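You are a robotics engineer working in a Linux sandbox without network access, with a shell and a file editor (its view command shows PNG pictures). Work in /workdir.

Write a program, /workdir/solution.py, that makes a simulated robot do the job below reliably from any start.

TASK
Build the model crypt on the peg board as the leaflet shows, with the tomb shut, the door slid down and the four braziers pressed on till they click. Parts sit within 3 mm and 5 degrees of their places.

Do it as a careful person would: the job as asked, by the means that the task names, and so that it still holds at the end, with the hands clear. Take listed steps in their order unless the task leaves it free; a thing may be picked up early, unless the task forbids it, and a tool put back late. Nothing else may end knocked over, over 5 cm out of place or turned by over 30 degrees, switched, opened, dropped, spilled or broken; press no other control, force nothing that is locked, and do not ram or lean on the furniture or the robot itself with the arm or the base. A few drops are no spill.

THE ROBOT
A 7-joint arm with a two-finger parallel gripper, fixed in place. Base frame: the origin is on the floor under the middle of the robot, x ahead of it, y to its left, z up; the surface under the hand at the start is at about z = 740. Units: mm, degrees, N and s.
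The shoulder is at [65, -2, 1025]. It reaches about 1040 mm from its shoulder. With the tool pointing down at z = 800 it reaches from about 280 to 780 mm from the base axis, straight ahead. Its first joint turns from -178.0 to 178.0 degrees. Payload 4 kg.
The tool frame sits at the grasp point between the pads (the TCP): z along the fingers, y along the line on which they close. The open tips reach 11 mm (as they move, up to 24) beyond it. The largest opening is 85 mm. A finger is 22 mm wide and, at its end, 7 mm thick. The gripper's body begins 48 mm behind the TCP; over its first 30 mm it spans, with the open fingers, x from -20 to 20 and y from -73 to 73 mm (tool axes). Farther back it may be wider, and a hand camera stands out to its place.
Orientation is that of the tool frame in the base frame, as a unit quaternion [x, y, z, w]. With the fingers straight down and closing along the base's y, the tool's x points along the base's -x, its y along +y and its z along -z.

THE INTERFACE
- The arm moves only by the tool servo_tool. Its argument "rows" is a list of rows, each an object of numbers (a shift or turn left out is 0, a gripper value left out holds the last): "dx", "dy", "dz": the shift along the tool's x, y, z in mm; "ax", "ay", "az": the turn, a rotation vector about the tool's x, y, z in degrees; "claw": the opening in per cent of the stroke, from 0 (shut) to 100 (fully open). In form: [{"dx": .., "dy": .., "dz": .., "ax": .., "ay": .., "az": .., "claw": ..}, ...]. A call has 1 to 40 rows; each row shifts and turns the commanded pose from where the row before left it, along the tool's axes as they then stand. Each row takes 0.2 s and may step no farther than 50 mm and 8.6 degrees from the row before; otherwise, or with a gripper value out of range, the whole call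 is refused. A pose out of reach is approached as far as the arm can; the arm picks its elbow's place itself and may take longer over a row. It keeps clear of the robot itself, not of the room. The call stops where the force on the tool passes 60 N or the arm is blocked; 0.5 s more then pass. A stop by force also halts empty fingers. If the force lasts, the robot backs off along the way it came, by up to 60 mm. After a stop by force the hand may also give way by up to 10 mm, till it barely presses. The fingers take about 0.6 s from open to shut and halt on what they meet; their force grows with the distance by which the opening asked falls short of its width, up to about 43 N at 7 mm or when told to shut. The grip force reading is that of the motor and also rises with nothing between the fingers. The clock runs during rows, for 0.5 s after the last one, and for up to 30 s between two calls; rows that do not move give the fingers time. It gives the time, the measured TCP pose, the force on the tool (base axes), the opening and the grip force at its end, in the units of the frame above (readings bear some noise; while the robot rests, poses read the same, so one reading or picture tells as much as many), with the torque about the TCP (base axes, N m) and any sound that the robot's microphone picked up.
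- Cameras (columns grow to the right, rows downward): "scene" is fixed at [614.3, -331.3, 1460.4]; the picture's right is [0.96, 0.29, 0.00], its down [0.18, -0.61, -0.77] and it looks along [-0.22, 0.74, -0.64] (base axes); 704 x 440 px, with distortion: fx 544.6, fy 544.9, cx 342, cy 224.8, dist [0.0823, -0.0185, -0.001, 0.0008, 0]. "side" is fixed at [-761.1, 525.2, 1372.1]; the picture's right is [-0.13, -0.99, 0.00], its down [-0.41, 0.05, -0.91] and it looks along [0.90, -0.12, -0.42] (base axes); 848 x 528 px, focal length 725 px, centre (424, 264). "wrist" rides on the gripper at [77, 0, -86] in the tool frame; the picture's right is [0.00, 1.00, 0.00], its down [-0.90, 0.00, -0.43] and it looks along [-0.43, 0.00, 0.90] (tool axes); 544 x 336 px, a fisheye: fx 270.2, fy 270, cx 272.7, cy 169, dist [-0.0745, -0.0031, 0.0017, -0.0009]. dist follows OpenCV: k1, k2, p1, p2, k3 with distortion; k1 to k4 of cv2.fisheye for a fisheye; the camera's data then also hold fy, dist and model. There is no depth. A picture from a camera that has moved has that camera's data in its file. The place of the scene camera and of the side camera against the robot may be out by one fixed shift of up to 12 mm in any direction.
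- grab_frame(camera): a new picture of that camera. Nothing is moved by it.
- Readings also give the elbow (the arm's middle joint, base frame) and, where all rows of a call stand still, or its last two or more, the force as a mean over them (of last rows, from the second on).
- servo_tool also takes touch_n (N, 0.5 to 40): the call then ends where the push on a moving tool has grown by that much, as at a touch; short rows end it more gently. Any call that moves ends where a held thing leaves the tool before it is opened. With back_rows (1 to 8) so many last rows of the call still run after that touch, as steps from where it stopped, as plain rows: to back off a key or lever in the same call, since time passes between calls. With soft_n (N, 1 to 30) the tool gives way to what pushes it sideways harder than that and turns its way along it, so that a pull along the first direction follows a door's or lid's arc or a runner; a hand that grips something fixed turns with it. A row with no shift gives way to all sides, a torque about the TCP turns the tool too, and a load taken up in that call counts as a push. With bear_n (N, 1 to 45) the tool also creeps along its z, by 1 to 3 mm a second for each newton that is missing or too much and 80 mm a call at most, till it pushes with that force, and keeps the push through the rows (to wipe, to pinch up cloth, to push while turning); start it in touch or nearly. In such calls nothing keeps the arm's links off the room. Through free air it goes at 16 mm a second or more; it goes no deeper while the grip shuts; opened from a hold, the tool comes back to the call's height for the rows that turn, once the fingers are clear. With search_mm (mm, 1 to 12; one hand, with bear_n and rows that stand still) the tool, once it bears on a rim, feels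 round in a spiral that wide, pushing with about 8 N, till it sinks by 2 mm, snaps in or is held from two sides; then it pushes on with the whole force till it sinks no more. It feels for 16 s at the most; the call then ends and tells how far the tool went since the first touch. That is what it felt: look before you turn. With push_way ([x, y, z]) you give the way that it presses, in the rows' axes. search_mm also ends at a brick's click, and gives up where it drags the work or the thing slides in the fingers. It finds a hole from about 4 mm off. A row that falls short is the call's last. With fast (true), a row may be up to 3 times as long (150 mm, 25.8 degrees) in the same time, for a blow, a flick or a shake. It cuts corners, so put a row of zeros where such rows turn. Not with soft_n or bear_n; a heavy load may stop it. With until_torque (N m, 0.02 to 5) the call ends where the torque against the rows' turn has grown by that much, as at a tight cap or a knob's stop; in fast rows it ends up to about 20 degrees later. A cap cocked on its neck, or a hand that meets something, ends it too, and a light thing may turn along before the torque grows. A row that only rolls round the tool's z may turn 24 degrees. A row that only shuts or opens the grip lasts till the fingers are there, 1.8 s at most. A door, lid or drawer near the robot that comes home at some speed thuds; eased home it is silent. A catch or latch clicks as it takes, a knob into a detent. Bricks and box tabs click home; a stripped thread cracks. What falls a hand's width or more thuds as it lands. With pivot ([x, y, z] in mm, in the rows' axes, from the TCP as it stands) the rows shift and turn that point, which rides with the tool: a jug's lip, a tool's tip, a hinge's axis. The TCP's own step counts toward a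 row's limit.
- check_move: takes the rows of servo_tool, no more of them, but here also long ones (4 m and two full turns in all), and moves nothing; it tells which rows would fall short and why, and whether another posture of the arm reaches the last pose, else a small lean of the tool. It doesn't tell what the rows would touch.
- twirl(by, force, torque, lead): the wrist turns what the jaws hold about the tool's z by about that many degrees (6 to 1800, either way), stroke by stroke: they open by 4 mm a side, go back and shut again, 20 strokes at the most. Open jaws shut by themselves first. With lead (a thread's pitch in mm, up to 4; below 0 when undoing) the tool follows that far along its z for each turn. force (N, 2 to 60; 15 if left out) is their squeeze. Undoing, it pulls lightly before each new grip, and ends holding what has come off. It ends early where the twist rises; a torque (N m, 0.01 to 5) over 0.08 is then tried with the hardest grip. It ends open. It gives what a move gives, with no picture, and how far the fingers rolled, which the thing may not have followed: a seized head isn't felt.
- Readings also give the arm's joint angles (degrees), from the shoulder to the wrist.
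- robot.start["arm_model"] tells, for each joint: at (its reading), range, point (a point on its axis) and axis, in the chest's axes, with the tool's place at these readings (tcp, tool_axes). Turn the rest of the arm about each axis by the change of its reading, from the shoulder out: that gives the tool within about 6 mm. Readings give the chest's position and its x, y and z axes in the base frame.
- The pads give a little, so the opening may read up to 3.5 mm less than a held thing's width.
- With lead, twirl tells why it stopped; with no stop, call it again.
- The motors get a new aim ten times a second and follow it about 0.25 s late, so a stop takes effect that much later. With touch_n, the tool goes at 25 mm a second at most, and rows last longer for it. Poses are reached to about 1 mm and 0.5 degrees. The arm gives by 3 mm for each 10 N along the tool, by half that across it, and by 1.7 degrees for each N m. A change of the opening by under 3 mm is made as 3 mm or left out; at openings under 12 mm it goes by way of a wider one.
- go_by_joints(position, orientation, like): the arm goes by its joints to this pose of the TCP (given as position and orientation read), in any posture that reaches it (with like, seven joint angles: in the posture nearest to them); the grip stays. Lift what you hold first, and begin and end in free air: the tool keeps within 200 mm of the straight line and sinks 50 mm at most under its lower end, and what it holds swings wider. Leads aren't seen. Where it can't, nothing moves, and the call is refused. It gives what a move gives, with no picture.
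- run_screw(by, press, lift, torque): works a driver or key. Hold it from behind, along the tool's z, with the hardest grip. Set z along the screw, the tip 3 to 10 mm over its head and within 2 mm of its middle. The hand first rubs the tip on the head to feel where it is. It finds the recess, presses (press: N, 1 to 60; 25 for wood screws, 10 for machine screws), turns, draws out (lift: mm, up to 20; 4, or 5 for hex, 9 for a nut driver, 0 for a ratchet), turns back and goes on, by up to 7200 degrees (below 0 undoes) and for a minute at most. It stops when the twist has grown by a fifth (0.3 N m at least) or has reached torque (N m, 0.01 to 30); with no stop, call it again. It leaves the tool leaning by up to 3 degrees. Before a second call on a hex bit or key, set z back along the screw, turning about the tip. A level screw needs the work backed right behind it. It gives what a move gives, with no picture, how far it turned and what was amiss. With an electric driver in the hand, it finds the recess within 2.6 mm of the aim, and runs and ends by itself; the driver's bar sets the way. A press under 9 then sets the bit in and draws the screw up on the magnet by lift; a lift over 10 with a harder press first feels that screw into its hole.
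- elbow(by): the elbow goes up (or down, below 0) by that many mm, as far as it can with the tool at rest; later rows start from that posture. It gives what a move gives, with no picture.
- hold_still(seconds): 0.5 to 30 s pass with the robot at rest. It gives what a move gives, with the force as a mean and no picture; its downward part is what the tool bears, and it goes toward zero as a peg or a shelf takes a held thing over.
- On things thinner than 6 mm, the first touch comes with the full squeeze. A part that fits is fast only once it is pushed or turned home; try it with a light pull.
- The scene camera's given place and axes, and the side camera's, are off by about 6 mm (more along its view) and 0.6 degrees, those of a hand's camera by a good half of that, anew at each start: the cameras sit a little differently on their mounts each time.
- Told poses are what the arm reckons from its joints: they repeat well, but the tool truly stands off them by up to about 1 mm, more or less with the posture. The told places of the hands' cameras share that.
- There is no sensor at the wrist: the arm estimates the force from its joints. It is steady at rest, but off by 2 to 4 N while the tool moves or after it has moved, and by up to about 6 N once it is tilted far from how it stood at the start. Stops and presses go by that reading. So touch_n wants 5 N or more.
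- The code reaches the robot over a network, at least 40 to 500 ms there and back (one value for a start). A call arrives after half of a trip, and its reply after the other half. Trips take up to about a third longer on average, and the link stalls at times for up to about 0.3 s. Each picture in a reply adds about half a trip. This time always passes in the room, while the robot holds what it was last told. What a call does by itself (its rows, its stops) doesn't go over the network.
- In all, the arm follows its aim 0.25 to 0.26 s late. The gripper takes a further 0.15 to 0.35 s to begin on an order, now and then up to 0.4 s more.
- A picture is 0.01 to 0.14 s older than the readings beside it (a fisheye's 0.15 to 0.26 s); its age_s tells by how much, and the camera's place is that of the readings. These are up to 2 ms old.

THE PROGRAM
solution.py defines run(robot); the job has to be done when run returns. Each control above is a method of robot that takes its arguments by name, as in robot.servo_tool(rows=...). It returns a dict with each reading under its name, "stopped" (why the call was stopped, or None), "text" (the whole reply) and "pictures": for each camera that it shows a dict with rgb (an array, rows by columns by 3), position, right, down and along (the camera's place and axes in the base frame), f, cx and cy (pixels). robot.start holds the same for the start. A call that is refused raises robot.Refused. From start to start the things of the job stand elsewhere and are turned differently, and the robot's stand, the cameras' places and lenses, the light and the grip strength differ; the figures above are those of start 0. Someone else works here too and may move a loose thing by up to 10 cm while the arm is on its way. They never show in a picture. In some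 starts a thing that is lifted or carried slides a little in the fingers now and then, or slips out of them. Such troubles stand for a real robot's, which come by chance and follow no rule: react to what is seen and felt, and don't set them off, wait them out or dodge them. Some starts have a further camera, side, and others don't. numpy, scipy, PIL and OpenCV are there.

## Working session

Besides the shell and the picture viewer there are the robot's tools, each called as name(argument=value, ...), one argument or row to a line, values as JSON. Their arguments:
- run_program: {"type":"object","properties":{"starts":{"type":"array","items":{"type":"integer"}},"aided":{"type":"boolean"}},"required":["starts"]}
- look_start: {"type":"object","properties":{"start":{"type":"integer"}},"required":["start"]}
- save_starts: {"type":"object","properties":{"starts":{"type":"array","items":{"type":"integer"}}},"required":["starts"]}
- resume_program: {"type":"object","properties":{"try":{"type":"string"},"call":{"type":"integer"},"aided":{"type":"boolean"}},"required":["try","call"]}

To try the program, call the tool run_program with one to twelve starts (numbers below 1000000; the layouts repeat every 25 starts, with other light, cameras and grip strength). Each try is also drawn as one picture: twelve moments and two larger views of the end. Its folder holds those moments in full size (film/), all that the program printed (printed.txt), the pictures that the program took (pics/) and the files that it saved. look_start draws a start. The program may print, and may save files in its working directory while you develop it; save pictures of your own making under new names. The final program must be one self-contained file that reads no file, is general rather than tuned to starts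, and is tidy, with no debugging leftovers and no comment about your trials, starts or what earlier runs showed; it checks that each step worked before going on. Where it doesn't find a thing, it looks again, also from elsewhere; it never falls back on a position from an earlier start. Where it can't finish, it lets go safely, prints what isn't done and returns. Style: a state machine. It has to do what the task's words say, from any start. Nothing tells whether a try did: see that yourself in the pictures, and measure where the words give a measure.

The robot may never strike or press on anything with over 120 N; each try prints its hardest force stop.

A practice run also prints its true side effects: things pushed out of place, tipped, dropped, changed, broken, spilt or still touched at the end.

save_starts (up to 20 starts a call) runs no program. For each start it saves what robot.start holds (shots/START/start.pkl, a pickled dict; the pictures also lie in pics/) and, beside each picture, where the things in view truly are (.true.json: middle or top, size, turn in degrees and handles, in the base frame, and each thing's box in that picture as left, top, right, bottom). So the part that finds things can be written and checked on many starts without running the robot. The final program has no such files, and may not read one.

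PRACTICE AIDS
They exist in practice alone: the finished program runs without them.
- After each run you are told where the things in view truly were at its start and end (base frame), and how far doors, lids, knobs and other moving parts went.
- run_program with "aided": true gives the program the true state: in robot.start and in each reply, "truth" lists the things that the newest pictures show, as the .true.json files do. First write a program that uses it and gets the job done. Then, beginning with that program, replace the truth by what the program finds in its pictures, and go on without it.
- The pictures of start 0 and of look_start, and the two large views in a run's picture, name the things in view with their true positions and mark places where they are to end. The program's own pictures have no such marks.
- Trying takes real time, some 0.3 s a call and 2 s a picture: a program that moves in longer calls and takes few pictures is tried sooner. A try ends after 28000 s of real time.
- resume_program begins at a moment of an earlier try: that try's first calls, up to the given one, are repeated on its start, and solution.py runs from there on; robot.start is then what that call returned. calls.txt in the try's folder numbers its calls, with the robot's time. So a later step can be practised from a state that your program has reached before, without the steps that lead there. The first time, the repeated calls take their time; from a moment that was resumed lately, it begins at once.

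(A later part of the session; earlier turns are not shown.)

```bash
cd /workdir && cat src/20_view.py src/30_board.py src/35_track.py
```

```text
# ---------------------------------------------------------------- seeing

MAT_COLOUR = np.float32([66, 110, 91])
BLOOM = 1.35    # pixels by which an edge spreads to its darker side, per unit of log brightness


def colour_features(rgb):
    red, green, blue = np.moveaxis(np.log(np.float32(rgb) + 8), -1, 0)
    return np.stack([red - green, blue - green, green - np.log(MAT_COLOUR[1] + 8)], -1)


def likeness(features, material):
    mean, spread = MATERIALS[material]
    return np.exp(-0.5 * np.sum(((features - mean) / spread) ** 2, -1))


def camera_pose(picture):
    frame = pose(*picture['position'])
    axes = np.transpose([picture[name] for name in ('right', 'down', 'along')])
    frame[:3, :3] = Rotation.from_matrix(axes).as_matrix()
    return frame


class View:
    """A picture of the hand's fisheye camera, with its colours balanced on the mat."""

    def __init__(self, picture, tool, opening, correction):
        self.focal = np.array([picture['f'], picture['fy']])
        self.middle = np.array([picture['cx'], picture['cy']])
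        self.lens = np.r_[np.asarray(picture['dist'])[::-1], 1.0]
        self.told, self.tool = camera_pose(picture), tool
        self.correct(correction)

        rgb = np.float32(picture['rgb'])
        red, green, blue = cv2.split(rgb)
        sure = (red < 0.75 * green) & (blue < green) & (blue > 0.6 * green) & (green > 30)
        rgb = rgb * MAT_COLOUR / np.median(rgb[sure], 0) if sure.sum() > 1000 else rgb
        red, green, blue = cv2.split(rgb)
        self.warmth = red - blue
        self.light = np.log(0.3 * red + 0.6 * green + 0.1 * blue + 8)
        self.green = green - 0.6 * red - 0.4 * blue
        self.matness = np.minimum(self.green / 0.31, (green - red) / 0.4) / (green + 12)

        mat = np.uint8(self.matness > 0.45)
        self.into_mat = cv2.distanceTransform(mat, cv2.DIST_L2, 3) - cv2.distanceTransform(1 - mat, cv2.DIST_L2, 3)
        self.colour = colour_features(rgb)

        rows, columns = np.indices(red.shape)
        inside = np.hypot(columns - self.middle[0], rows - self.middle[1]) < 0.97 * self.focal[0]
        self.open = np.float32(inside & (self.mask(finger_solids(opening) + [PALM], tool, 2) == 0))

    def correct(self, correction):
        self.pose = self.told @ correction
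        self.origin = self.pose[:3, 3]

    def project(self, points):
        local = (np.asarray(points) - self.origin) @ self.pose[:3, :3]
        radius = np.hypot(local[..., 0], local[..., 1]) + 1e-9
        angle = np.minimum(np.arctan2(radius, local[..., 2]), 1.7)
        scale = angle * np.polyval(self.lens, angle ** 2) / radius
        return local[..., :2] * scale[..., None] * self.focal + self.middle

    def project_grid(self, points):
        """The pixels for a fine, even grid of points, filled in from a coarser one."""
        coarse = cv2.resize(points, None, fx=0.25, fy=0.25, interpolation=cv2.INTER_AREA)
        return cv2.resize(np.float32(self.project(coarse)), points.shape[1::-1])

    def rays(self, pixels):
        flat = (np.asarray(pixels, float) - self.middle) / self.focal
        angle = radius = np.linalg.norm(flat, axis=-1) + 1e-9
        for _ in range(6):
            angle = radius / np.polyval(self.lens, angle ** 2)
        local = np.concatenate([flat * (np.sin(angle) / radius)[..., None], np.cos(angle)[..., None]], -1)
        return local @ self.pose[:3, :3].T

    @staticmethod
    def sample(image, pixels):
        """The image's values at a list or a grid of pixel places; zero outside it."""
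        grid = np.float32(pixels if pixels.ndim == 3 else pixels[None])
        values = cv2.remap(image, grid[..., 0], grid[..., 1], cv2.INTER_LINEAR)
        return values if pixels.ndim == 3 else values[0]

    def shows(self, points):
        """Whether the points lie in the picture and clear of the fingers."""
        return self.sample(self.open, self.project(points)) > 0.99

    def mask(self, solids, frame, grow=0):
        """The pixels that the posed solids cover, grown or shrunk by some pixels."""
        image = np.zeros(self.green.shape, np.uint8)
        origin = apply(inverse(frame), self.origin)
        for solid in solids:
            ring = self.project(apply(frame, solid.rim(origin, max(1.0, solid.radius / 40))[0]))
            cv2.fillPoly(image, [np.int32(np.round(ring * 8))], 1, shift=3)
        kernel = cv2.getStructuringElement(cv2.MORPH_ELLIPSE, (2 * abs(grow) + 1,) * 2)
        return (cv2.dilate if grow > 0 else cv2.erode)(image, kernel)

    def hide(self, solids, frame):
        """Leaves a posed thing out of the picture, like the fingers."""
        self.open = self.open * (1 - self.mask(solids, frame, 4))

    def faces(self, solids, frame, most):
        """Up to so many pixels within a posed thing, with the point and the solid that each shows."""
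        pixels = np.argwhere(self.mask(solids, frame, -1) * self.open)[:, ::-1]
        pixels = pixels[::len(pixels) // most + 1]
        rays = self.rays(pixels)
        depth, number = cast(solids, frame, self.origin, rays)
        hit = np.isfinite(depth)
        return pixels[hit], self.origin + rays[hit] * depth[hit, None], number[hit]

    def outline(self, solids, frame, spacing):
        """The outline of a posed thing: points in its own frame, their pixels and outward normals."""
        origin = apply(inverse(frame), self.origin)
        points, outward = (np.concatenate(c) for c in zip(*(solid.rim(origin, spacing) for solid in solids)))
        free = np.isinf(cast(solids, np.eye(4), origin, unit(points + outward - origin))[0])
        points, outward = points[free], outward[free]
        pixels = self.project(apply(frame, points))
        return points, pixels, unit(self.project(apply(frame, points + 0.2 * outward)) - pixels)

    def mat_edges(self, pixels, normals, reach):
        """How far out along each normal the mat begins (nan if not within reach), and where it can be seen."""
        offsets = np.arange(-2 * np.ceil(reach) - 6, 2 * np.ceil(reach) + 7) / 2
        grid = pixels[:, None] + offsets[:, None] * normals[:, None]
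        mat, green, clear = self.sample(self.matness, grid) > 0.4, self.sample(self.green, grid), \
            self.sample(self.open, grid) > 0.99
        begins = ~mat[:, 5:-7] & mat[:, 6:-6] & ~mat[:, 2:-10] & mat[:, 9:-3] & clear[:, :-12] & clear[:, 12:]
        nearest = np.where(begins, np.abs(offsets[6:-6]), np.inf).argmin(1)
        each = np.arange(len(pixels))
        window = green[each[:, None], nearest[:, None] + np.arange(12)]
        inner, outer = window[:, :2].mean(1), window[:, -2:].mean(1)
        rise = np.clip((window - inner[:, None]) / np.maximum(outer - inner, 1)[:, None], -0.2, 1.2)
        found = offsets[nearest + 11] + 0.25 - 0.5 * rise.sum(1)
        light = self.sample(self.light, pixels[:, None] + (found[:, None] + [-2.2, 2.2])[..., None] * normals[:, None])
        found -= BLOOM * (light[:, 0] - light[:, 1])
        middle = len(offsets) // 2
        return np.where(begins[each, nearest] & (outer - inner > 6), found, np.nan), \
            clear[:, middle - 6] & clear[:, middle + 6]


Fit = namedtuple('Fit', 'pose share doubt')
FLAT = np.array([4.0, 4.0, 0, 0, 0, 8.0])    # the freedom of a thing that lies on the table


def fit_outline(views, solids, frame, freedom, reaches=(5, 2.5, 1.5, 1.2), pivot=None, spacing=2.0):
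    """Moves a thing till its outline lies on the edge of the mat in all views.

    freedom tells how far it may plausibly shift and turn in the axes of pivot. The result has
    the share of the visible outline that matched, and the doubt left in each of those six ways.
    """
    pivot = pose(*frame[:3, 3]) if pivot is None else pivot
    base, freedom, state = inverse(pivot) @ frame, np.asarray(freedom, float), np.zeros(6)
    loose = np.flatnonzero(freedom)
    share, doubt = 0.0, freedom.copy()
    for reach in reaches:
        matches, visible = [], 0
        for view in views:
            scale = view.focal[0] / np.linalg.norm(frame[:3, 3] - view.origin)
            points, pixels, normals = view.outline(solids, frame, spacing)
            offsets, clear = view.mat_edges(pixels, normals, max(reach * scale, 1.5))
            good = np.isfinite(offsets)
            matches.append((view, points[good], (pixels + offsets[:, None] * normals)[good], normals[good]))
            visible += clear.sum()

        def misses(vector):
            placed = pivot @ to_pose(vector) @ base
            return np.concatenate([np.sum((view.project(apply(placed, points)) - targets) * normals, 1)
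                                   for view, points, targets, normals in matches])

        for _ in range(3):
            miss = misses(state)
            if len(miss) < 8:
                return Fit(frame, 0.0, freedom)
            slopes = np.transpose([misses(state + 0.01 * np.eye(6)[k]) - miss for k in loose]) / 0.01
            weights = 0.5 / (1 + (miss / max(0.6, 0.4 * reach)) ** 2)
            normal = slopes.T @ (slopes * weights[:, None]) + np.diag(freedom[loose] ** -2)
            state[loose] -= np.linalg.solve(normal, slopes.T @ (miss * weights) + state[loose] / freedom[loose] ** 2)
        frame = pivot @ to_pose(state) @ base
        share = np.sum(np.abs(misses(state)) < 1.5) / max(visible, 1)
        doubt[loose] = np.sqrt(np.diag(np.linalg.inv(normal)))
    return Fit(frame, share, doubt)


def surface(view, image, frame, half, step):
    """An image resampled on a square in the x-y plane of a pose, with the square's x and y."""
    axis = np.arange(-half, half + step / 2, step)
    x, y = np.meshgrid(axis, axis)
    return view.sample(image, view.project(apply(frame, np.stack([x, y, 0 * x], -1)))), x, y


def peg_pixels(view, board):
    """The pegs that a view shows well, and the pixels at which it shows them."""
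    found = []
    for peg in PEGS:
        frame = board @ pose(*peg)
        ray = view.origin - frame[:3, 3]
        if np.linalg.norm(ray) > 560 or unit(ray)[2] < 0.7:
            continue
        for half in (22, 14):
            patch, x, y = surface(view, view.warmth, frame, half, 0.5)
            ground, top = np.percentile(patch, [40, 97])
            weights = np.clip(((patch - ground) / max(top - ground, 15) - 0.3) / 0.4, 0, 1) + 1e-9
            frame = frame @ pose(np.average(x, weights=weights), np.average(y, weights=weights))
        if 100 < weights.sum() / 4 < 280 and surface(view, view.open, frame, 12, 2)[0].min() > 0.99:
            found.append((peg, view.project(frame[:3, 3])))
    return np.reshape([f[0] for f in found], (-1, 3)), np.reshape([f[1] for f in found], (-1, 2))


def calibrate(views, board):
    """Finds from the pegs both how the camera sits on its mount and where the board is.

    Returns the camera's correction and the board's pose, or None if the pegs don't agree. The board's
    wider margin tells the side of the doorstep.
    """
    state = np.zeros(10)
    expected = np.array([5, 5, 5, 0.6, 0.6, 0.6, 20, 20, 0.1, 10])

    def misses(vector):
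        placed, parts = board @ pose(*vector[6:]), [0.3 * vector / expected]
        for view, (pegs, pixels) in zip(views, seen):
            view.correct(to_pose(vector[:6]))
            parts.append((view.project(apply(placed, pegs)) - pixels).ravel())
        return np.concatenate(parts)

    for _ in range(2):
        seen = [peg_pixels(view, board @ pose(*state[6:])) for view in views]
        state = least_squares(misses, state, loss='soft_l1', f_scale=0.3).x
        miss = np.abs(misses(state)[10:])
    if sum(len(pegs) >= 4 for pegs, _ in seen) < 4 or np.median(miss) > 0.6:
        return None
    turns = [board @ pose(*state[6:]) @ pose(yaw=yaw) for yaw in QUARTERS]
    return to_pose(state[:6]), max(turns, key=lambda f: fit_outline(views, BOARD[:1], f, FLAT / 5, (2,)).share)


class Appearance:
    """How a part looked as it was gripped, for telling later how it sits in the fingers."""

    def __init__(self, view, solids, frame, others=()):
        pixels, points, _ = view.faces(solids, frame, 2500)
        for thing in others:
            depth = cast(thing.solids, thing.pose, view.origin, unit(points - view.origin))[0]
            in_front = depth > np.linalg.norm(points - view.origin, axis=1)
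            pixels, points = pixels[in_front], points[in_front]
        self.points, self.first_down = apply(inverse(frame), points), -view.tool[2, :3]
        self.patches = np.unique(pixels // 14 @ [1, 1000], return_inverse=True)[1]
        self.colours = view.colour[pixels[:, 1], pixels[:, 0]]

    def details(self, colours, weights):
        """Colours less the mean of their patch, which leaves out the shading that comes and goes."""
        means = np.transpose([np.bincount(self.patches, weights * channel) for channel in colours.T])
        means /= np.bincount(self.patches, weights)[:, None] + 1e-6
        return unit(((colours - means[self.patches]) * weights[:, None]).ravel())

    def difference(self, view, frame):
        pixels = view.project(apply(frame, self.points))
        weights = view.sample(view.open, pixels)
        return self.details(view.sample(view.colour, pixels), weights) - self.details(self.colours, weights)

    def match(self, view, frame):
        """The correlation between the view and how the part should look at a pose."""
        if len(self.points) < 30 or view.shows(apply(frame, self.points)).mean() < 0.4:
            return 0.0
        return 1 - 0.5 * np.sum(self.difference(view, frame) ** 2)

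    def follow(self, view, grasp, opening, swing):
        """The grasp that the view shows, and how well it matches. The part may have sunk or swung since the last."""
        down = -view.tool[2, :3]
        pads = pose(z=tip_reach(opening) - 8, pitch=np.degrees(np.arctan2(down[0], down[2])))
        aside = 16 * self.first_down @ pads[:3, 0]
        least, most = np.array([min(aside, -2), -1, -1, -swing]), np.array([max(aside, 2), 1, 16, swing])

        def slid(vector):
            return pads @ pose(*vector[:3], pitch=vector[3]) @ inverse(pads) @ inverse(grasp)

        def misses(vector):
            return np.r_[self.difference(view, view.tool @ slid(vector)), vector * (0.04, 0.2, 0.012, 0.008)]

        def refined(start):
            vector = least_squares(lambda v: misses(v - 100), start + 100, bounds=(least + 100, most + 100),
                                   diff_step=0.002, max_nfev=15).x - 100
            return self.match(view, view.tool @ slid(vector)), tuple(vector)

        best = refined(np.zeros(4))
        if best[0] < 0.8:
            starts = np.array(list(itertools.product(np.arange(least[0] + 1, most[0]), [0], range(15),
                                                     np.linspace(-0.8, 0.8, 7) * swing)))
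            order = np.argsort([-self.match(view, view.tool @ slid(start)) for start in starts])
            other = max(refined(starts[k]) for k in order[:4])
            best = other if other[0] > best[0] + 0.1 else best
        return inverse(slid(best[1])), best[0]
```

```bash
cd /workdir && cat src/40_survey.py src/45_world.py
```

```text
# ---------------------------------------------------------------- surveying the table

CELL, MAP_CORNER, MAP_SIZE = 2.0, np.array([-350.0, -450.0]), 780
LEAFLET_LEAN, LEAFLET_SECTION = 27.0, ((0, 0), (0, 315), (178, 91))


def best_views(views, point, count):
    """The nearest views that show a point well."""
    around = point + 20 * np.array([(1, 1, 0), (1, -1, 0), (-1, 1, 0), (-1, -1, 0)])
    return sorted((v for v in views if v.shows(around).all()), key=lambda v: np.linalg.norm(v.origin - point))[:count]


def brightness(views, points):
    return np.mean([view.sample(view.light, view.project(points)) for view in views])


def colour_agreement(view, solids, frame):
    """From 0 to 1, how well a view shows the colours that a posed thing should have."""
    pixels, _, number = view.faces(solids, frame, 400)
    features = view.colour[pixels[:, 1], pixels[:, 0]]
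    materials = np.array([s.material for s in solids])[number]
    names = np.unique(materials)
    if not len(names):
        return 0.0
    return np.average([likeness(features[materials == name], name).mean() for name in names],
                      weights=[np.sqrt(np.sum(materials == name)) for name in names])


def judge(views, solids, frame):
    """How much outline a posed thing explains in the views, and from 0 to 1 how well it fits them."""
    length = matched = agreement = 0.0
    mirrors_mat = any(solid.material == 'black' for solid in solids)
    for view in views:
        rings = cv2.findContours(view.mask(solids, frame), cv2.RETR_LIST, cv2.CHAIN_APPROX_NONE)[0]
        if rings:
            columns, rows = np.concatenate(rings)[:, 0].T
            weights = view.open[rows, columns] * np.linalg.norm(frame[:3, 3] - view.origin) / view.focal[0]
            offsets = view.into_mat[rows, columns]
            weights[mirrors_mat & (offsets > 1.5) & (view.colour[rows, columns, 2] < -0.45)] = 0
            length += weights.sum()
            matched += weights @ (np.exp(-(offsets / 2.2) ** 4) - 2.0 * (offsets > 2.5))
        agreement += colour_agreement(view, solids, frame) / len(views)
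    return matched * agreement, matched * agreement / max(length, 1)


def floor_turned_right(views, frame):
    """Of a floor tile's four quarter turns, the one whose small stones lie where the views show them."""
    turns = [frame @ pose(yaw=yaw) for yaw in QUARTERS]
    return min(turns, key=lambda turned: brightness(views, apply(turned, FLOOR_JOINTS)))


def to_cells(points):
    return (np.asarray(points)[..., :2] - MAP_CORNER) / CELL


def footprint(solids, frame, shape, corner=MAP_CORNER):
    """The cells of a map that lie under a posed thing."""
    image = np.zeros(shape, np.uint8)
    for solid in solids:
        ring = cv2.convexHull(np.float32((apply(frame, solid.corners)[:, :2] - corner) / CELL))
        cv2.fillConvexPoly(image, np.int32(np.round(ring * 8)), 1, shift=3)
    return image


def grown(mask, by):
    """A mask of the map, grown (or shrunk, below zero) by some mm."""
    kernel = cv2.getStructuringElement(cv2.MORPH_ELLIPSE, (2 * int(abs(by) / CELL) + 1,) * 2)
    return (cv2.dilate if by > 0 else cv2.erode)(np.uint8(mask), kernel) > 0


def blobs(mask, least_area):
    """The connected pieces of a mask, the largest first."""
    count, labels, stats, _ = cv2.connectedComponentsWithStats(np.uint8(mask))
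    areas = stats[:, cv2.CC_STAT_AREA] * CELL ** 2
    return [labels == k for k in sorted(range(1, count), key=lambda k: -areas[k]) if areas[k] >= least_area]


class Stencil:
    """A thing's footprint at all turns, for finding where it fills a piece of the map."""

    def __init__(self, solids, rest, step):
        self.rest, self.kernels = rest, {}
        self.half = int(max(np.hypot(*apply(rest, s.corners)[:, :2].T).max() for s in solids) / CELL) + 4
        for yaw in range(0, 360, step):
            inside = footprint(solids, pose(yaw=yaw) @ rest, (2 * self.half + 1,) * 2, -self.half * CELL) > 0
            core, ring = grown(inside, -2), grown(inside, 4) & ~inside
            self.kernels[yaw] = np.float32(core / max(core.sum(), 1) - 0.5 * ring / ring.sum())

    def placings(self, blob):
        left, top, width, height = cv2.boundingRect(np.uint8(blob))
        patch = np.pad(np.float32(blob[top:top + height, left:left + width]), self.half)
        found, chosen = [], []
        for yaw, kernel in self.kernels.items():
            _, fill, _, (column, row) = cv2.minMaxLoc(cv2.matchTemplate(patch, kernel, cv2.TM_CCORR))
            found.append((fill, yaw, *(MAP_CORNER + CELL * np.array([left + column, top + row]))))
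        for fill, yaw, x, y in sorted(found, reverse=True):
            if fill > 0.68 and all(abs((yaw - other + 180) % 360 - 180) > 50 for _, _, other in chosen):
                chosen.append((x, y, yaw))
        return [pose(x, y, yaw=yaw) @ self.rest for x, y, yaw in chosen]


def best_part(views, guesses):
    """Of some guessed parts, the one that explains the views best once it is fitted; None if none fits."""
    best, best_score = None, 0.0
    for guess in guesses:
        frame = fit_outline(views[:3], guess.solids, guess.pose, FLAT, (5, 3), spacing=3).pose
        score, quality = judge(views, guess.solids, frame)
        if quality > 0.2 and score > best_score:
            best, best_score = Part(guess.kind, frame, quality, views), score
    if best and best.kind == 'floor' and best.pose[2, 2] > 0.9:
        best.pose = floor_turned_right(views[:3], best.pose)
    return best


def seen_closely(view, part, kinds):
    """A part as a close view shows it, or None. A standing tile's kind and quarter turn are judged anew."""
    seen = best_part([view], [part])
    if seen and part.views and part.kind in TILES and part.pose[2, 2] > 0.99:
        guesses = [Part(kind, seen.pose @ pose(yaw=yaw)) for kind in TILES if kind in kinds for yaw in QUARTERS]
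        seen = best_part([view], [max(guesses, key=lambda guess: judge([view] * 3 + part.views, guess.solids,
                                                                       guess.pose)[0])])
    return seen and Part(seen.kind, seen.pose)


def unexplained(view, things, points):
    """Which of the points on the table the view shows as neither mat nor one of the things."""
    known = np.zeros(view.open.shape, np.uint8)
    for thing in things:
        known |= view.mask(thing.solids, thing.pose)
    strange = np.float32(view.into_mat < 0) * view.open * (1 - cv2.dilate(known, np.ones((7, 7))))
    return view.sample(strange, view.project_grid(points)) > 0.5


class Survey:
    """What a set of views shows of the table: the bare mat, and what stands on it."""

    def __init__(self, views, table):
        self.views, self.table = views, table
        x, y = np.meshgrid(*(start + CELL * np.arange(MAP_SIZE) for start in MAP_CORNER))
        self.points = np.stack([x, y, np.full_like(x, table + 5)], -1, dtype=np.float32)
        self.mat, steepest, self.colour = np.zeros(x.shape, bool), np.zeros(x.shape), np.zeros_like(self.points)
        for view in views:
            pixels = view.project_grid(self.points)
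            steep = unit(np.float32(view.origin) - self.points)[..., 2] * (view.sample(view.open, pixels) > 0.99)
            self.mat |= (steep > 0.6) & (view.sample(view.into_mat, pixels) > 0.9)
            better = steep > steepest
            self.colour[better], steepest[better] = view.sample(view.colour, pixels)[better], steep[better]
        self.top = np.zeros(x.shape, np.uint8)
        for mat in blobs(self.mat, 50000)[:1]:
            cv2.fillConvexPoly(self.top, cv2.convexHull(cv2.findNonZero(np.uint8(mat))), 1)
        self.taken = grown(self.top, -6) & ~self.mat

    def cover(self, thing, margin=6):
        return grown(footprint(thing.solids, thing.pose, self.mat.shape), margin)

    def board(self):
        """A rough pose for the middle of the peg board's top, true but for quarter turns; or None."""
        dark = self.taken & grown(grown(likeness(self.colour, 'board') > 0.3, 16), -16)
        stencil = Stencil([block((-94, 94), (-94, 94), (-1, 0))], pose(z=self.table + BOARD_HEIGHT), 3)
        for blob in blobs(grown(grown(dark, -10), 10), 20000):
            for frame in stencil.placings(blob):
                return frame
        return None

    def leaflets(self, facing):
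        """The leaflets, as wedges that lean back from the straight white edges that face the robot."""
        paper = (self.colour[..., 2] > 0.3) & (self.colour[..., 1] > -0.2)
        ahead = np.int32(np.round(3 * pose(yaw=facing)[1::-1, 0]))
        edge = self.taken & grown(self.mat, 2) & np.roll(self.mat, ahead, (0, 1)) & np.roll(paper, -ahead, (0, 1))
        points, found = self.points[edge & np.roll(self.taken, -5 * ahead, (0, 1))], []
        while len(points) > 50:
            lines = []
            for yaw in facing + np.arange(-40, 40, 0.5):
                depth = np.sort(points @ pose(yaw=yaw)[:3, 0])
                counts = np.searchsorted(depth, depth + 4) - np.arange(len(depth))
                lines.append((counts.max(), yaw, depth[counts.argmax()] + 2))
            _, yaw, depth = max(lines)
            frame = pose(yaw=yaw) @ pose(depth, 0, self.table)
            behind, along, _ = apply(inverse(frame), points).T
            line = np.sort(along[np.abs(behind) < 4])
            between = apply(frame, [(15, middle, 0) for middle in (line[1:] + line[:-1]) / 2])
            bare = View.sample(np.float32(self.mat), to_cells(between)) > 0.5
            run = max(np.split(line, np.flatnonzero((np.diff(line) > 90) | bare & (np.diff(line) > 10)) + 1), key=len)
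            if len(run) < 40:
                break
            wedge = Solid([(x, y, z) for x, z in LEAFLET_SECTION for y in (run[0] - 9, run[-1] + 9)], 'stone')
            found.append(Thing([wedge], frame @ pose(pitch=LEAFLET_LEAN), 6))
            points = points[(behind < -8) | (along < run[0] - 20) | (along > run[-1] + 20)]
        return found

    def walls(self, facing):
        """Boxes that stand for whatever lies beyond the far edges of the mat."""
        frames = [pose(z=self.table, yaw=facing + turn) for turn in range(-40, 41, 5)]
        return [Boxes(frame @ pose((self.points[self.top > 0] @ frame[:3, 0]).max() + 130), (100, 2000, 2000))
                for frame in frames]

    def card(self):
        """The area of the large, flat sheets of card."""
        area = np.zeros_like(self.mat)
        for blob in blobs(grown(grown(self.taken & (likeness(self.colour, 'wood') > 0.3), -4), 4), 10000):
            area |= grown(grown(blob, 12), -6)
        return area

    def parts(self, area, rests):
        """The parts found within an area of the map, the surest first."""
        stencils = [(kind, Stencil(Part(kind, rest).solids, pose(z=self.table) @ rest, 6)) for kind, rest in rests]
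        parts, pieces = [], blobs(area, 100) if rests else []
        while pieces:
            blob = pieces.pop()
            views = best_views(self.views, self.points[blob].mean(0), 6)
            guesses = (Part(kind, frame) for kind, stencil in stencils for frame in stencil.placings(blob))
            part = best_part(views, guesses) if views else None
            if part:
                parts.append(part)
                area = area & ~self.cover(part)
                pieces += blobs(grown(grown(blob & area, -2), 2), 100)
        return sorted(parts, key=lambda part: -part.quality)

    def beyond(self, area, things):
        """That much of an area as isn't merely hidden behind the things."""
        return area & np.any([unexplained(view, things, self.points) for view in self.views], 0)

    def columns(self, area, material='stone', height=None):
        """Upright blocks over an area of the map, as high as the views leave room for."""
        things = []
        for blob in blobs(area, 40):
            points = self.points[blob]
            squares = np.int32((points[:, :2] - points[:, :2].min(0)) // 70) @ [1, 1000]
            for square in np.unique(squares):
                cells = points[squares == square]
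                (x, y), (length, width), yaw = cv2.minAreaRect(cells[:, :2].copy())
                top = height or self.height_over(cells[::len(cells) // 60 + 1])
                solid = block((-length / 2 - 2, length / 2 + 2), (-width / 2 - 2, width / 2 + 2), (0, top), material)
                things.append(Thing([solid], pose(x, y, self.table, yaw), 3 + max(top - 100, 0) / 10))
        return things

    def height_over(self, cells):
        levels = np.arange(5, 300, 5)
        points = cells[:, None] + levels[:, None] * [0, 0, 1]
        free = np.zeros(points.shape[:2], bool)
        free[:, -1] = True
        for view in self.views:
            pixels = view.project(points)
            free |= (view.sample(view.into_mat, pixels) > 0.9) & (view.sample(view.open, pixels) > 0.99)
        return 5.0 + levels[free.argmax(1).max()]


class World:
    """All that is known of the table: the crypt so far, the loose parts, and whatever is in the way."""

    def __init__(self, table):
        self.table, self.board = table, None
        self.placed, self.built = {}, {}    # the poses of all parts that were built in, and of those still there
        self.loose, self.leaflets, self.clutter, self.walls = [], [], [], []
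        self.fixtures = []    # the clutter that is known not to be a part of the kit
        self.top = self.bare = np.zeros((MAP_SIZE, MAP_SIZE), bool)

    def crypt(self):
        if self.board is None:
            return []
        return [Thing(BOARD, self.board, 0)] + [Thing(SOLIDS[slot.kind], self.board @ frame, 0)
                                                for slot, frame in self.built.items()]

    def crypt_solids(self):
        """The solids of the board and of all that is built on it, in the board's frame."""
        return BOARD + [Solid(apply(frame, solid.corners), solid.material)
                        for slot, frame in self.built.items() for solid in SOLIDS[slot.kind]]

    def things(self, but=()):
        return [t for t in self.crypt() + self.loose + self.leaflets + self.clutter if t not in but]

    def obstacles(self, but=(), floor=-20.0, caution=1.0):
        """Boxes round all things but some, round the table up to some height above it, and behind the table."""
        table = Boxes(pose(z=self.table + floor - 100), (2000, 2000, 100))
        return Boxes.join([table] + self.walls + [thing.boxes(caution) for thing in self.things(but)])

    def needed(self):
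        """How many parts of each kind are still to be built in."""
        return Counter(slot.kind for slot in SLOTS if slot not in self.built)

    def missing(self):
        """How many of those haven't been found."""
        return self.needed() - Counter(part.kind for part in self.loose)

    def follow_board(self, views):
        """Follows the small shifts of the board; tells whether the views show it about where it was."""
        fit = fit_outline(views, self.crypt_solids(), self.board, (1.5, 1.5, 2, 0, 0, 0.5), (4, 2, 1.2), spacing=4)
        if fit.share > 0.8:
            self.board = pose(z=self.board[2, 3] - fit.pose[2, 3]) @ fit.pose
        return fit.share > 0.55

    def find_moved_board(self, survey):
        """Looks for the board anew after it has been pushed away."""
        rough = survey.board()
        if rough is not None:
            rough = min((rough @ pose(yaw=yaw) for yaw in QUARTERS), key=lambda frame: distance(frame, self.board)[1])
            fit = fit_outline(best_views(survey.views, rough[:3, 3], 4), self.crypt_solids(), rough, 2 * FLAT,
                              (14, 8, 4, 2, 1.2), spacing=4)
            if fit.share > 0.55:
                self.board = fit.pose

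    def presence(self, views):
        """For each filled slot, from 0 to 1 how plainly the views show its part. The lid vouches for the tomb."""
        solids = self.crypt_solids()
        owners = [None] * len(BOARD) + [TOMB if solid.material == 'cream' else slot
                                        for slot in self.built for solid in SOLIDS[slot.kind]]
        shown = [(view, *view.faces(solids, self.board, 12000)[::2]) for view in views]
        colours = np.concatenate([view.colour[pixels[:, 1], pixels[:, 0]] for view, pixels, _ in shown])
        mat = np.concatenate([view.into_mat[pixels[:, 1], pixels[:, 0]] > 1 for view, pixels, _ in shown])
        numbers = np.concatenate([number for _, _, number in shown])
        presence = {}
        for slot in self.built:
            material = TELLING_MATERIALS.get(slot.kind, 'stone')
            own = np.isin(numbers, [k for k, solid in enumerate(solids)
                                    if owners[k] == slot and solid.material == material])
            presence[slot] = np.mean(likeness(colours[own], material) - 4 * mat[own]) if own.sum() > 20 else 1.0
        return presence

    def take_in(self, survey):
        """Replaces what was known of the loose things by what a survey shows."""
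        self.leaflets = survey.leaflets(bearing(self.board[:3, 3])) or self.leaflets
        card = survey.card()
        area = survey.taken & ~card
        for thing in self.leaflets + self.crypt()[:1]:
            area &= ~survey.cover(thing)
        self.loose, self.clutter = [], []
        for rests, least_quality in ((USUAL_RESTS, 0.5), (USUAL_RESTS + FALLEN_RESTS, 0.2)):
            area = survey.beyond(area, self.things())
            for part in survey.parts(area, [(kind, rest) for kind, rest in rests if kind in self.missing()]):
                others = Boxes.join([thing.boxes(0) for thing in self.crypt() + self.loose])
                if part.kind in self.missing() and part.quality > least_quality and part.boxes(0).gap(others) > -2.5:
                    self.loose.append(part)
                    area &= ~survey.cover(part)
        area = grown(grown(survey.beyond(area, self.things()), -2), 2)
        self.clutter = survey.columns(area) + survey.columns(card, 'wood', 6)
        if not self.missing():
            self.fixtures = list(self.clutter)
        self.walls = survey.walls(bearing(self.board[:3, 3]))
        self.top = grown(survey.top, -6)
        self.bare = survey.mat & self.top
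        for part in self.loose:
            self.bare |= survey.cover(part)

    def novelties(self):
        """The places of the clutter that stands apart from all fixtures, the bulkiest first."""
        new = [thing for thing in self.clutter if all(thing.boxes().gap(old.boxes()) > 0 for old in self.fixtures)]
        return [thing.place[:2] for thing in sorted(new, key=lambda thing: -thing.solids[0].radius)]

    def take_in_stray(self, stray):
        """Adds a stray to the loose parts, in place of the clutter that it was taken for."""
        self.clutter = self.fixtures + [thing for thing in self.clutter if thing.boxes().gap(stray.boxes()) > 0]
        self.loose.append(stray)

    def disturbed(self, view, place):
        """Whether the view shows something new on the mat near a place."""
        axis = np.arange(-131, 132, CELL)
        x, y = np.meshgrid(place[0] + axis, place[1] + axis)
        points = np.stack([x, y, np.full_like(x, self.table)], -1)
        bare = View.sample(np.float32(grown(self.bare, -4)), to_cells(points)) > 0.99
        bare &= unit(view.origin - points)[..., 2] > 0.55
        return bool(blobs(grown(bare & unexplained(view, self.things(), points), -2), 100))
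```

```bash
cd /workdir && cat src/47_stray.py src/50_plan.py
```

```text
# ---------------------------------------------------------------- finding a part that fell on other things

LEAST_QUALITY = {'tomb': 0.7, 'lid': 0.7, 'brazier': 0.9}    # small parts fit more easily where there is none


def climb(merit, frame, strides, rounds, random):
    """Improves a pose by random steps; returns its merit and the pose."""
    best = merit(frame)
    for _ in range(rounds):
        step = to_pose(random.normal(0, strides * random.uniform(0.2, 1)) * (random.random(6) < 0.6))
        trial = pose(*frame[:3, 3]) @ step @ pose(*-frame[:3, 3]) @ frame
        value = merit(trial)
        if value > best:
            best, frame = value, trial
    return best, frame


class Relief:
    """The heights that a ring of close views tells, against those that the known things would have.

    All is laid out as the first view sees it, on a grid of rays through the table 1 mm apart.
    """
    LEVELS = np.arange(0, 132, 2.0)

    def __init__(self, views, world, spot):
        self.table, self.origin = world.table, views[0].origin
        axis = np.arange(-170, 170, 1.0)
        x, y = np.meshgrid(spot[0] + axis, spot[1] + axis)
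        self.ground = np.stack([x, y, np.full_like(x, self.table)], -1)
        self.rays = unit(self.ground - self.origin)
        pixels = views[0].project_grid(self.ground)
        colour, usable = View.sample(views[0].colour, pixels), View.sample(views[0].open, pixels) > 0.99
        usable &= View.sample(np.float32(world.top), to_cells(self.ground)) > 0.5
        self.likeness = {material: likeness(colour, material) for material in MATERIALS}

        self.known, explained = np.zeros(x.shape), np.float64(View.sample(views[0].into_mat, pixels) > -1)
        for thing in world.crypt() + world.loose + world.fixtures:
            height, number = self.heights(thing.solids, thing.pose, self.rays)
            for k, solid in enumerate(thing.solids):
                shown = (number == k) & (height > self.known)
                self.known[shown], explained[shown] = height[shown], self.likeness[solid.material][shown]
        for thing in world.leaflets:
            usable &= ~grown(self.heights(thing.solids, thing.pose, self.rays)[0] > 0, 16)
        self.likeness = {material: (like - explained) * usable for material, like in self.likeness.items()}

        costs = np.array([self.mismatch(views, level) for level in self.LEVELS])
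        nearby = [self.known, cv2.dilate(self.known, np.ones((7, 7))), cv2.erode(self.known, np.ones((7, 7)))]
        known_cost = np.take_along_axis(costs, self.level(np.array(nearby)), 0).min(0)
        self.gains = np.clip((known_cost - costs) / (0.02 + 0.5 * costs.min(0)), -1, 1) * usable
        beneath = Boxes(pose(z=self.table - 100), (2000, 2000, 100))
        self.hard = Boxes.join([beneath] + [thing.boxes(0) for thing in world.crypt()])
        self.supports = Boxes.join([self.hard] + [thing.boxes(0) for thing in world.loose + world.fixtures])

    def level(self, heights):
        return np.clip(np.round(heights / 2), 0, len(self.LEVELS) - 1).astype(int)

    def points(self, height):
        return self.ground + (self.origin - self.ground) * (height / (self.origin[2] - self.table))

    def heights(self, solids, frame, rays):
        """How high above the table each ray meets a posed thing (below zero for a miss), and on which solid."""
        depth, number = (c.reshape(rays.shape[:-1]) for c in cast(solids, frame, self.origin, rays.reshape(-1, 3)))
        return np.maximum(self.origin[2] + depth * rays[..., 2] - self.table, -1), number

    def mismatch(self, views, height):
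        """How much the better half of the other views would differ from the first, if all lay at that height."""
        points, details = self.points(height), []
        for view in views:
            pixels = view.project_grid(points)
            colour = view.sample(view.colour, pixels)
            details.append((colour - 0.8 * cv2.blur(colour, (15, 15)), view.sample(view.open, pixels) > 0.99))
        costs = [cv2.GaussianBlur(np.where(shown, np.minimum(np.abs(detail - details[0][0]).sum(-1), 0.4), 0.3),
                                  (0, 0), 2) for detail, shown in details[1:]]
        return np.sort(costs, 0)[:len(costs) // 2].mean(0)

    def merit(self, kind, centre, step):
        """A function that tells how much better the views are explained with a part at some pose near a ray."""
        solids, corners, reach, area = SOLIDS[kind], corners_of(kind), int(size_of(kind)), area_of(kind)
        rows, columns = (index[max(centre[0] - reach, 0):centre[0] + reach:step,
                               max(centre[1] - reach, 0):centre[1] + reach:step].ravel()
                         for index in np.indices(self.known.shape))
        rays, known, gains = self.rays[rows, columns], self.known[rows, columns], self.gains[:, rows, columns]
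        colours = np.array([self.likeness[solid.material][rows, columns] for solid in solids])
        frames, halves = inverse(self.hard.frames), self.hard.halves

        def merit(frame):
            height, number = self.heights(solids, frame, rays)
            shown = np.flatnonzero(height > known)
            gain = gains[self.level(height[shown]), shown] + colours[number[shown], shown]
            points = apply(frame, corners) @ frames[:, :3, :3].transpose(0, 2, 1) + frames[:, None, :3, 3]
            sunk = (halves[:, None] - np.abs(points)).min(2).max()
            return gain.sum() * step ** 2 / area - 0.05 * max(sunk - 1.5, 0)
        return merit

    def confirms(self, kind, frame, random):
        """Whether a part at that pose explains the views, and about as well as at any pose near it."""
        middle, size = pose(*middle_of(kind)), size_of(kind)
        nearness = self.rays @ unit((frame @ middle)[:3, 3] - self.origin)
        merit = self.merit(kind, np.unravel_index(nearness.argmax(), nearness.shape), round(size / 50))
        near, far = (max(climb(lambda f: merit(f @ inverse(middle)), frame @ middle, stride * np.repeat([size, 150], 3), rounds, random)[0]
                         for _ in range(4)) for stride, rounds in ((0.01, 15), (0.05, 250)))
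        return merit(frame), near, far

    def fit(self, kind, centre, place, random):
        """The part that fits best about a place, from random turns by ever finer steps, and laid on what bears it."""
        size, back = size_of(kind), pose(*-np.mean([solid.centre for solid in SOLIDS[kind]], 0))
        found = [(0, to_pose(np.r_[place, turn])) for turn in Rotation.random(240, random).as_rotvec(degrees=True)]
        for keep, rounds, stride, fineness in ((240, 25, 0.1, 14), (60, 60, 0.07, 20), (15, 120, 0.04, 30),
                                               (4, 200, 0.02, 50)):
            merit, strides = self.merit(kind, centre, round(size / fineness)), stride * np.repeat([size, 150], 3)
            found = [climb(lambda f: merit(f @ back), frame, strides, rounds, random) for _, frame in found[:keep]]
            found.sort(key=lambda pair: -pair[0])
        quality, frame = found[0][0], found[0][1] @ back
        if kind == 'brazier':
            x, y, z = frame[:3, 2]
            frame = pose(*frame[:3, 3], yaw=np.degrees(np.arctan2(y, x)), pitch=np.degrees(np.arccos(z)))
        floating = max(Boxes.around(SOLIDS[kind]).at(frame).gap(self.supports), 0)
        return Part(kind, pose(*floating * self.rays[centre]) @ frame, quality - 0.05 * floating, stray=True)

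    def find(self, kind, random):
        """The part of that kind that best explains what the known things don't; its quality tells how well."""
        gains, size = np.where(self.LEVELS[:, None, None] > self.known + 2, self.gains, 0), size_of(kind)
        colour = np.max([self.likeness[solid.material] for solid in SOLIDS[kind]], 0)
        promise, points = np.maximum(gains.max(0) + colour, 0.01) ** 2, self.points(self.LEVELS[gains.argmax(0), None])
        peaks, parts = cv2.GaussianBlur(promise, (0, 0), size / 5), []
        for _ in range(3):
            centre = np.unravel_index(peaks.argmax(), peaks.shape)
            away = np.hypot(*(index - at for index, at in zip(np.indices(peaks.shape), centre))) / size
            place = np.average(points[away < 0.3], 0, promise[away < 0.3]) + size / 10 * self.rays[centre]
            parts.append(self.fit(kind, centre, place, random))
            peaks[away < 0.6] = 0
        return max(parts, key=lambda part: part.quality)


# ---------------------------------------------------------------- planning

RISE = 100.0         # the height over its place at which a part is carried
PLAY = 6.0           # the room between each open finger and the part
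MOST_TILT = 55.0     # of the tool, from upright
LEVEL, ASLANT = 0.2, 0.7    # how steep the closing line may be as a rule, and for moving a part that fell
TILTS = np.arange(-52.5, 53, 7.5)
SKEWS = (0, -15, 15, -30, 30)

# Where a part can be pinched: a point, the turn of the closing line from the part's y, the width there,
# how far past the point the finger tips may go, a cost for the less sure holds, and the line's rise.
Site = namedtuple('Site', 'point yaw width depth cost roll', defaults=[0])
BY_THE_BASE = [Site((0, 0, 9), yaw, 2 * EDGE, 7, 3) for yaw in (0, 90)]
SITES = {
    'floor': BY_THE_BASE,
    'wall': [Site((0, WALL_Y, 52), 0, 11, 13, 0), Site((0, WALL_Y, 50), 90, 50, 12, 1)] + BY_THE_BASE,
    'doorway': [Site((0, WALL_Y, 42), 90, 50, 12, 0)] + BY_THE_BASE
    + [Site((side * 20, WALL_Y, 42), 0, 11, 12, 3) for side in (-1, 1)],
    'corner': [Site((along, WALL_Y, 52), 0, 11, 13, along / 20) for along in (9, 15, 20)]
    + [Site((-WALL_Y, -along, 52), 90, 11, 13, along / 20) for along in (9, 15, 20)]
    + [Site((0, WALL_Y, 50), 90, 50, 12, 3), Site((-WALL_Y, 0, 50), 0, 50, 12, 3)] + BY_THE_BASE,
    'tomb': [Site((0, 0, 11), 90, 24, 8, 0), Site((0, 0, 11), 0, 42, 8, 0.5)],
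    'lid': [Site((0, 0, 8), 90, 26, 5.5, 0), Site((0, 0, 8), 0, 44, 5.5, 0.5)],
    'door': [Site((0, 0, 46), 0, 11, 8, 0), Site((0, 0, 45), 90, 49, 3, 3)],
    'brazier': [Site((0, 0, 14), yaw, 18, 7, 0) for yaw in range(0, 180, 30)],
}
STRAY_SITES = {
    'floor': [Site((x, y, 6), 0, 12, 8, 2, 90) for x in (-18, 18) for y in (-18, 18)],
    'tomb': [Site((0, 0, 9), 0, 18, 8, 2, 90)],
    'lid': [Site((0, 0, 2), 90, 15, 1.8, 3), Site((0, 0, 2), 0, 33, 1.8, 3), Site((0, 0, 6), 0, 13, 8, 3, 90)],
    'door': [Site((0, 0, 25), 0, 50, 2, 3, 90), Site((0, 0, 20), 90, 30, 2, 3), Site((0, 0, 8), 0, 4, 7, 3)],
    'brazier': [Site((0, 0, 14), yaw, 18, 7, 0) for yaw in range(0, 180, 10) if yaw % 30]
    + [Site((0, 0, 14.5), 0, 29, 7, 4, 90)],
}
PAD_SPOTS = [(1.0, 0, 0.0), (1.0, 5, 0.3), (1.0, -5, 0.3), (0.7, 5, 0.8), (0.7, -5, 0.8), (0.55, 7, 1.6),
             (0.55, -7, 1.6)]    # the share of a site's depth, the shift across the pads, the cost
SHALLOW_SPOTS = [(0.55, 0, 1.2), (0.25, 0, 3), (0.25, 7, 4), (0.25, -7, 4), (0.7, 10, 4), (0.7, -10, 4)]
LIKE_TURNS = {'tomb': (0, 180), 'lid': (0, 180), 'door': (0, 180), 'brazier': range(0, 360, 15)}

# The tool's pose in the part's frame, as the fingers come down and once they have shut and squared the part.
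Grasp = namedtuple('Grasp', 'entry opening pose width cost')
Move = namedtuple('Move', 'cost part grasp target')
Landing = namedtuple('Landing', 'rest poses tipped')


def seats(slot, board):
    """The poses in which a part may be let go in its slot. The door may be left part way down its grooves."""
    return [board @ pose(slot.x, slot.y, slot.z + short, slot.yaw + turn)
            for short in ((0, 14, 20) if slot.kind == 'door' else [0]) for turn in LIKE_TURNS.get(slot.kind, [0])]


def handiness(kind, frame):
    """How good a start it is for a part to lie so on the table: upright, or flat in the case of the door."""
    return abs(frame[2, 1]) if kind == 'door' else frame[2, 2]


@functools.lru_cache(maxsize=None)
def landings(kind):
    """The ways to leave a part on the table, the handiest first: at rest, or else tipped toward that rest."""
    rests = resting_poses(kind)
    if kind == 'brazier':
        return [Landing(rests[0], rests[:1], False)]
    slants = [grounded(kind, pose(**{axis: angle})) for axis in ('pitch', 'roll') for angle in range(0, 360, 15)]
    ends, ways = [toppled(kind, slant) for slant in slants], []
    for rest in sorted(rests[kind == 'door':], key=lambda rest: -handiness(kind, rest)):
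        tipped = [slant for slant, end in zip(slants, ends) if end is rest and slant[2, :3] @ rest[2, :3] < 0.98]
        ways += [Landing(rest, [grounded(kind, rest)], False), Landing(rest, tipped, True)]
    return [way for way in ways if way.poses]


def grasps(part, to_mat, steepest):
    """All ways of pinching a part from above. For a move to the mat the fingers may come askew to it."""
    sites, spots = SITES[part.kind], PAD_SPOTS
    entries = [(skew, 2 * PLAY + 0.65 * abs(skew), 0) for skew in (SKEWS if to_mat else [0])]
    if part.stray or part.fallen:
        spots = spots + SHALLOW_SPOTS
    if part.stray:
        sites = sites + STRAY_SITES.get(part.kind, [])
        entries += [(skew, PLAY + 0.36 * abs(skew), 3) for skew in range(-45, 46, 15)]
    for site in sites:
        frame = pose(*site.point, yaw=site.yaw, roll=site.roll)
        up = part.pose[2, :3] @ frame[:3, :3]
        if abs(up[1]) < steepest:
            frame = frame @ pose(pitch=np.degrees(np.arctan2(up[0], up[2])))
            for tilt, (share, shift, cost), turn in itertools.product(TILTS, spots, (0, 180)):
                tool = pose(pitch=180 + tilt) @ pose(shift, 0, share * site.depth - tip_reach(site.width), turn)
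                for skew, room, risk in entries:
                    yield Grasp(frame @ pose(yaw=skew) @ tool, min(FULLY_OPEN, site.width + room), frame @ tool,
                                site.width, site.cost + cost + risk + (2 + abs(skew) / 10) * bool(skew))


class Planner:
    """Finds grasps, places to set things down, and ways for the hand through the known world."""

    def __init__(self, world):
        self.world = world

    def efforts(self, tools, widths, steepest=LEVEL):
        """The cost of holding a part at each of some tool poses; infinite where it can't be done."""
        tilt = np.degrees(np.arccos(np.clip(-tools[:, 2, 2], -1, 1)))
        lowest = tools[:, 2, 3].copy()
        for width in set(widths):
            lowest[widths == width] += (tools[widths == width, 2, :3] @ hand_corners(width).T).min(1)
        good = (tilt < MOST_TILT) & (np.abs(tools[:, 2, 1]) < steepest) & (lowest > self.world.table + 1.5)
        costs = np.full(len(tools), np.inf)
        if good.any():
            costs[good] = strain(tools[good]) + (tilt[good] / 25) ** 1.5 + 10 * tools[good, 2, 1] ** 2
        return costs

    @staticmethod
    def descent(tool, opening, width):
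        """The room that the hand takes up as it comes down to a tool pose and shuts; None if out of reach."""
        way = np.array([raised(tool, height) for height in (0, 12, 25, 45, 70, RISE)])
        if strain(way).max() > strain(tool) + BENT_BACK / 2 or distance(way[2], tool)[1] > 0.1:
            return None
        return Boxes.join([hand_boxes(width).at(tool), hand_boxes(opening).at(way), hand_boxes(FULLY_OPEN).at(way[-1])])

    def crowding(self, tool, opening, width, obstacles):
        """The cost of coming down to a tool pose between obstacles; infinite where the hand would touch them."""
        hand = self.descent(tool, opening, width)
        gap = hand.gap(obstacles) if hand else 0
        return 3 * (1 - gap / 10) ** 2 if gap >= 1 else np.inf

    def moves(self, part, targets, obstacles, to_mat=False, risks=0.0):
        """Ways of taking a part to the target poses, the cheapest first and one to each."""
        steepest = ASLANT if to_mat and (part.stray or part.fallen) else LEVEL
        options = list(grasps(part, to_mat, steepest))
        if not options or not targets:
            return
        entries, _, tools, widths, costs = map(np.array, zip(*options))
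        costs = costs + self.efforts(part.pose @ entries, widths, steepest)
        usable = costs < BENT_BACK
        if not usable.any():
            return
        options = list(itertools.compress(options, usable))
        costs = costs[usable] + np.reshape(risks, (-1, 1)) \
            + [self.efforts(target @ tools[usable], widths[usable], steepest) for target in targets]
        if part.kind != 'door':
            costs[costs > BENT_BACK] = np.inf
        own = Boxes.around(part.solids)

        @functools.lru_cache(maxsize=None)
        def picking(k):
            grasp = options[k]
            hand = hand_boxes(grasp.opening).at(grasp.entry)
            if hand.at(part.pose).gap(obstacles, 1) < 1 or hand.gap(own) < 2.5:
                return np.inf
            return self.crowding(part.pose @ grasp.entry, grasp.opening, grasp.width, obstacles)

        found, given = {}, set()
        for number in np.argsort(costs, axis=None)[:np.isfinite(costs).sum()]:
            t, k = divmod(int(number), len(options))
            for ready in sorted(found, key=lambda ready: found[ready].cost):
                if found[ready].cost <= costs[t, k] + 0.1:
                    given.add(ready)
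                    yield found.pop(ready)
            bound = found[t].cost if t in found else np.inf
            if t not in given and costs[t, k] + picking(k) < bound:
                grasp = options[k]
                cost = costs[t, k] + picking(k) \
                    + self.crowding(targets[t] @ grasp.pose, grasp.width + 2 * PLAY, grasp.width, obstacles)
                if cost < bound:
                    found[t] = Move(cost, part, grasp, targets[t])
        yield from sorted(found.values(), key=lambda move: move.cost)

    def free_spots(self, part, keep_clear=()):
        """A few spots on the bare mat, within easy reach, where there is room to set a part down."""
        world = self.world
        free = world.bare.copy()
        for thing in world.things(but=[part]):
            free &= footprint(thing.solids, thing.pose, free.shape) == 0
        room = CELL * cv2.distanceTransform(np.uint8(free), cv2.DIST_L2, 5)
        places = MAP_CORNER + CELL * np.moveaxis(np.indices(free.shape)[::-1], 0, -1)
        radius = np.linalg.norm(places - SHOULDER[:2], axis=-1)
        merit = np.minimum(room, 80) - 0.12 * np.abs(radius - 480) \
            - 0.02 * np.linalg.norm(places - world.board[:2, 3], axis=-1)
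        merit[(room < 45) | (radius < 320) | (radius > 700)] = -np.inf
        for other in keep_clear:
            merit[np.linalg.norm(places - other.place[:2], axis=-1) < 200] = -np.inf
        spots = []
        while len(spots) < 3 and np.isfinite(merit.max()):
            spots.append(places[np.unravel_index(merit.argmax(), merit.shape)])
            merit[np.linalg.norm(places - spots[-1], axis=-1) < 80] = -np.inf
        return spots

    def direct(self, part, goals, obstacles):
        """The best move that takes a part straight into its slot, or None. Only a door goes there as it fell."""
        if part.stray or part.fallen and part.kind != 'door':
            return None
        return next(self.moves(part, goals, obstacles, False, [goal[2, 3] - goals[0][2, 3] for goal in goals]), None)

    def stage(self, part, goals, obstacles, keep_clear=()):
        """A move to the bare mat that rights a part, or after which it can reach one of the goals or be righted."""
        kind, ways = part.kind, landings(part.kind)
        spots = [pose(x, y, self.world.table, yaw) for x, y in self.free_spots(part, keep_clear)
                 for yaw in range(0, 360, 30)]
        for way in ways:
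            if way.tipped and not part.stray and handiness(kind, way.rest) < handiness(kind, part.pose) + 0.3:
                continue
            better = [spot @ frame for other in ways if handiness(kind, other.rest) > handiness(kind, way.rest) + 0.3
                      for frame in other.poses for spot in spots[:12]]
            targets = [spot @ frame for frame in way.poses for spot in spots]
            risks = [20 * (1 - target[2, :3] @ way.rest[2, :3]) for target in targets]
            for move in self.moves(part, targets, obstacles, True, risks):
                staged = Part(kind, move.target)
                if way.tipped or not goals or self.direct(staged, goals, obstacles) \
                        or next(self.moves(staged, better, obstacles, True), None):
                    return move
        return None

    def make_room(self, part, goals, caution, keep_clear=()):
        """A move that takes away a loose part which keeps the hand from another."""
        world = self.world
        move = self.stage(part, goals, world.obstacles(world.loose, caution=caution), keep_clear)
        if move is None or len(keep_clear) > 2:
            return None
        hand = self.descent(part.pose @ move.grasp.entry, move.grasp.opening, move.grasp.width)
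        keep_clear = (*keep_clear, part)
        for other in world.loose:
            if other not in keep_clear and not other.in_stand and hand.gap(other.boxes(caution)) < 1:
                return self.stage(other, [], world.obstacles([other], caution=caution), keep_clear) \
                    or self.make_room(other, [], caution, keep_clear)
        return None

    def parking(self, part, grasp):
        """A pose in which a held part can be left as it lay before: on the open mat, or else where it came from."""
        lying, obstacles = grounded(part.kind, part.pose), self.world.obstacles()
        spots = [] if part.in_stand else self.free_spots(part)
        targets = [pose(x, y, self.world.table, yaw) @ lying for x, y in spots for yaw in range(0, 360, 30)]
        costs = [self.efforts(np.array([target @ grasp.pose]), np.array([grasp.width]))[0]
                 + self.crowding(target @ grasp.pose, grasp.width + 2 * PLAY, grasp.width, obstacles)
                 for target in targets]
        return targets[np.argmin(costs)] if np.isfinite(costs).any() else part.pose

    def next_move(self, slot):
        """The next move toward filling a slot (or None), and whether it leads into it. Strays are cleared first."""
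        goals = seats(slot, self.world.board)
        for stray, caution in itertools.product([part for part in self.world.loose if part.stray], (1.0, 0.2)):
            move = self.stage(stray, [], self.world.obstacles([stray], caution=caution)) \
                or self.make_room(stray, [], caution)
            if move:
                return move, False
        parts = [part for part in self.world.loose if part.kind == slot.kind and not part.stray]
        for caution in (1.0, 0.2):
            obstacles = {part: self.world.obstacles([part], caution=caution) for part in parts}
            for direct, find in ((True, lambda part: self.direct(part, goals, obstacles[part])),
                                 (False, lambda part: self.stage(part, goals, obstacles[part])),
                                 (False, lambda part: self.make_room(part, goals, caution))):
                moves = list(filter(None, map(find, parts)))
                if moves:
                    return min(moves, key=lambda move: move.cost), direct
        return None, False

    def route(self, start, goal, boxes):
        """Tool poses that lead the boxes round the hand from one pose to another, clear of all things."""
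        obstacles = self.world.obstacles(floor=80)
        wanted = min(15, boxes.at([start, goal]).gap(obstacles, 20) - 2)

        def vias(tool):
            inward = around_shoulder(430, bearing(tool[:3, 3]), self.world.table + 320) - tool[:3, 3]
            return [[], [raised(tool, 60)], [raised(tool, 150)], [raised(tool, 40), leaned(pose(*inward) @ tool)]]

        ways = [sweep([start] + first + last[::-1] + [goal]) for first in vias(start) for last in vias(goal)]
        best, best_gap = None, -np.inf
        for way in sorted(ways, key=len):
            gap = boxes.at(way).gap(obstacles, 20)
            if gap >= wanted:
                return way
            if gap > best_gap:
                best, best_gap = way, gap
        return best


def sweep(stations):
    """Tool poses a row apart that lead through the stations as the joints would."""
    way = []
    for start, goal in zip(stations, stations[1:]):
        first, last = joints_for(start), joints_for(goal)
        fine = [tool_pose(first + share * (last - first)) for share in np.linspace(0, 1, 9)]
        rows = 8 * max(max(np.divide(distance(a, b), (38, 7.5))) for a, b in zip(fine, fine[1:]))
        way += [tool_pose(first + share * (last - first)) for share in np.linspace(0, 1, int(rows) + 2)[1:-1]]
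        way.append(goal)
    return way
```

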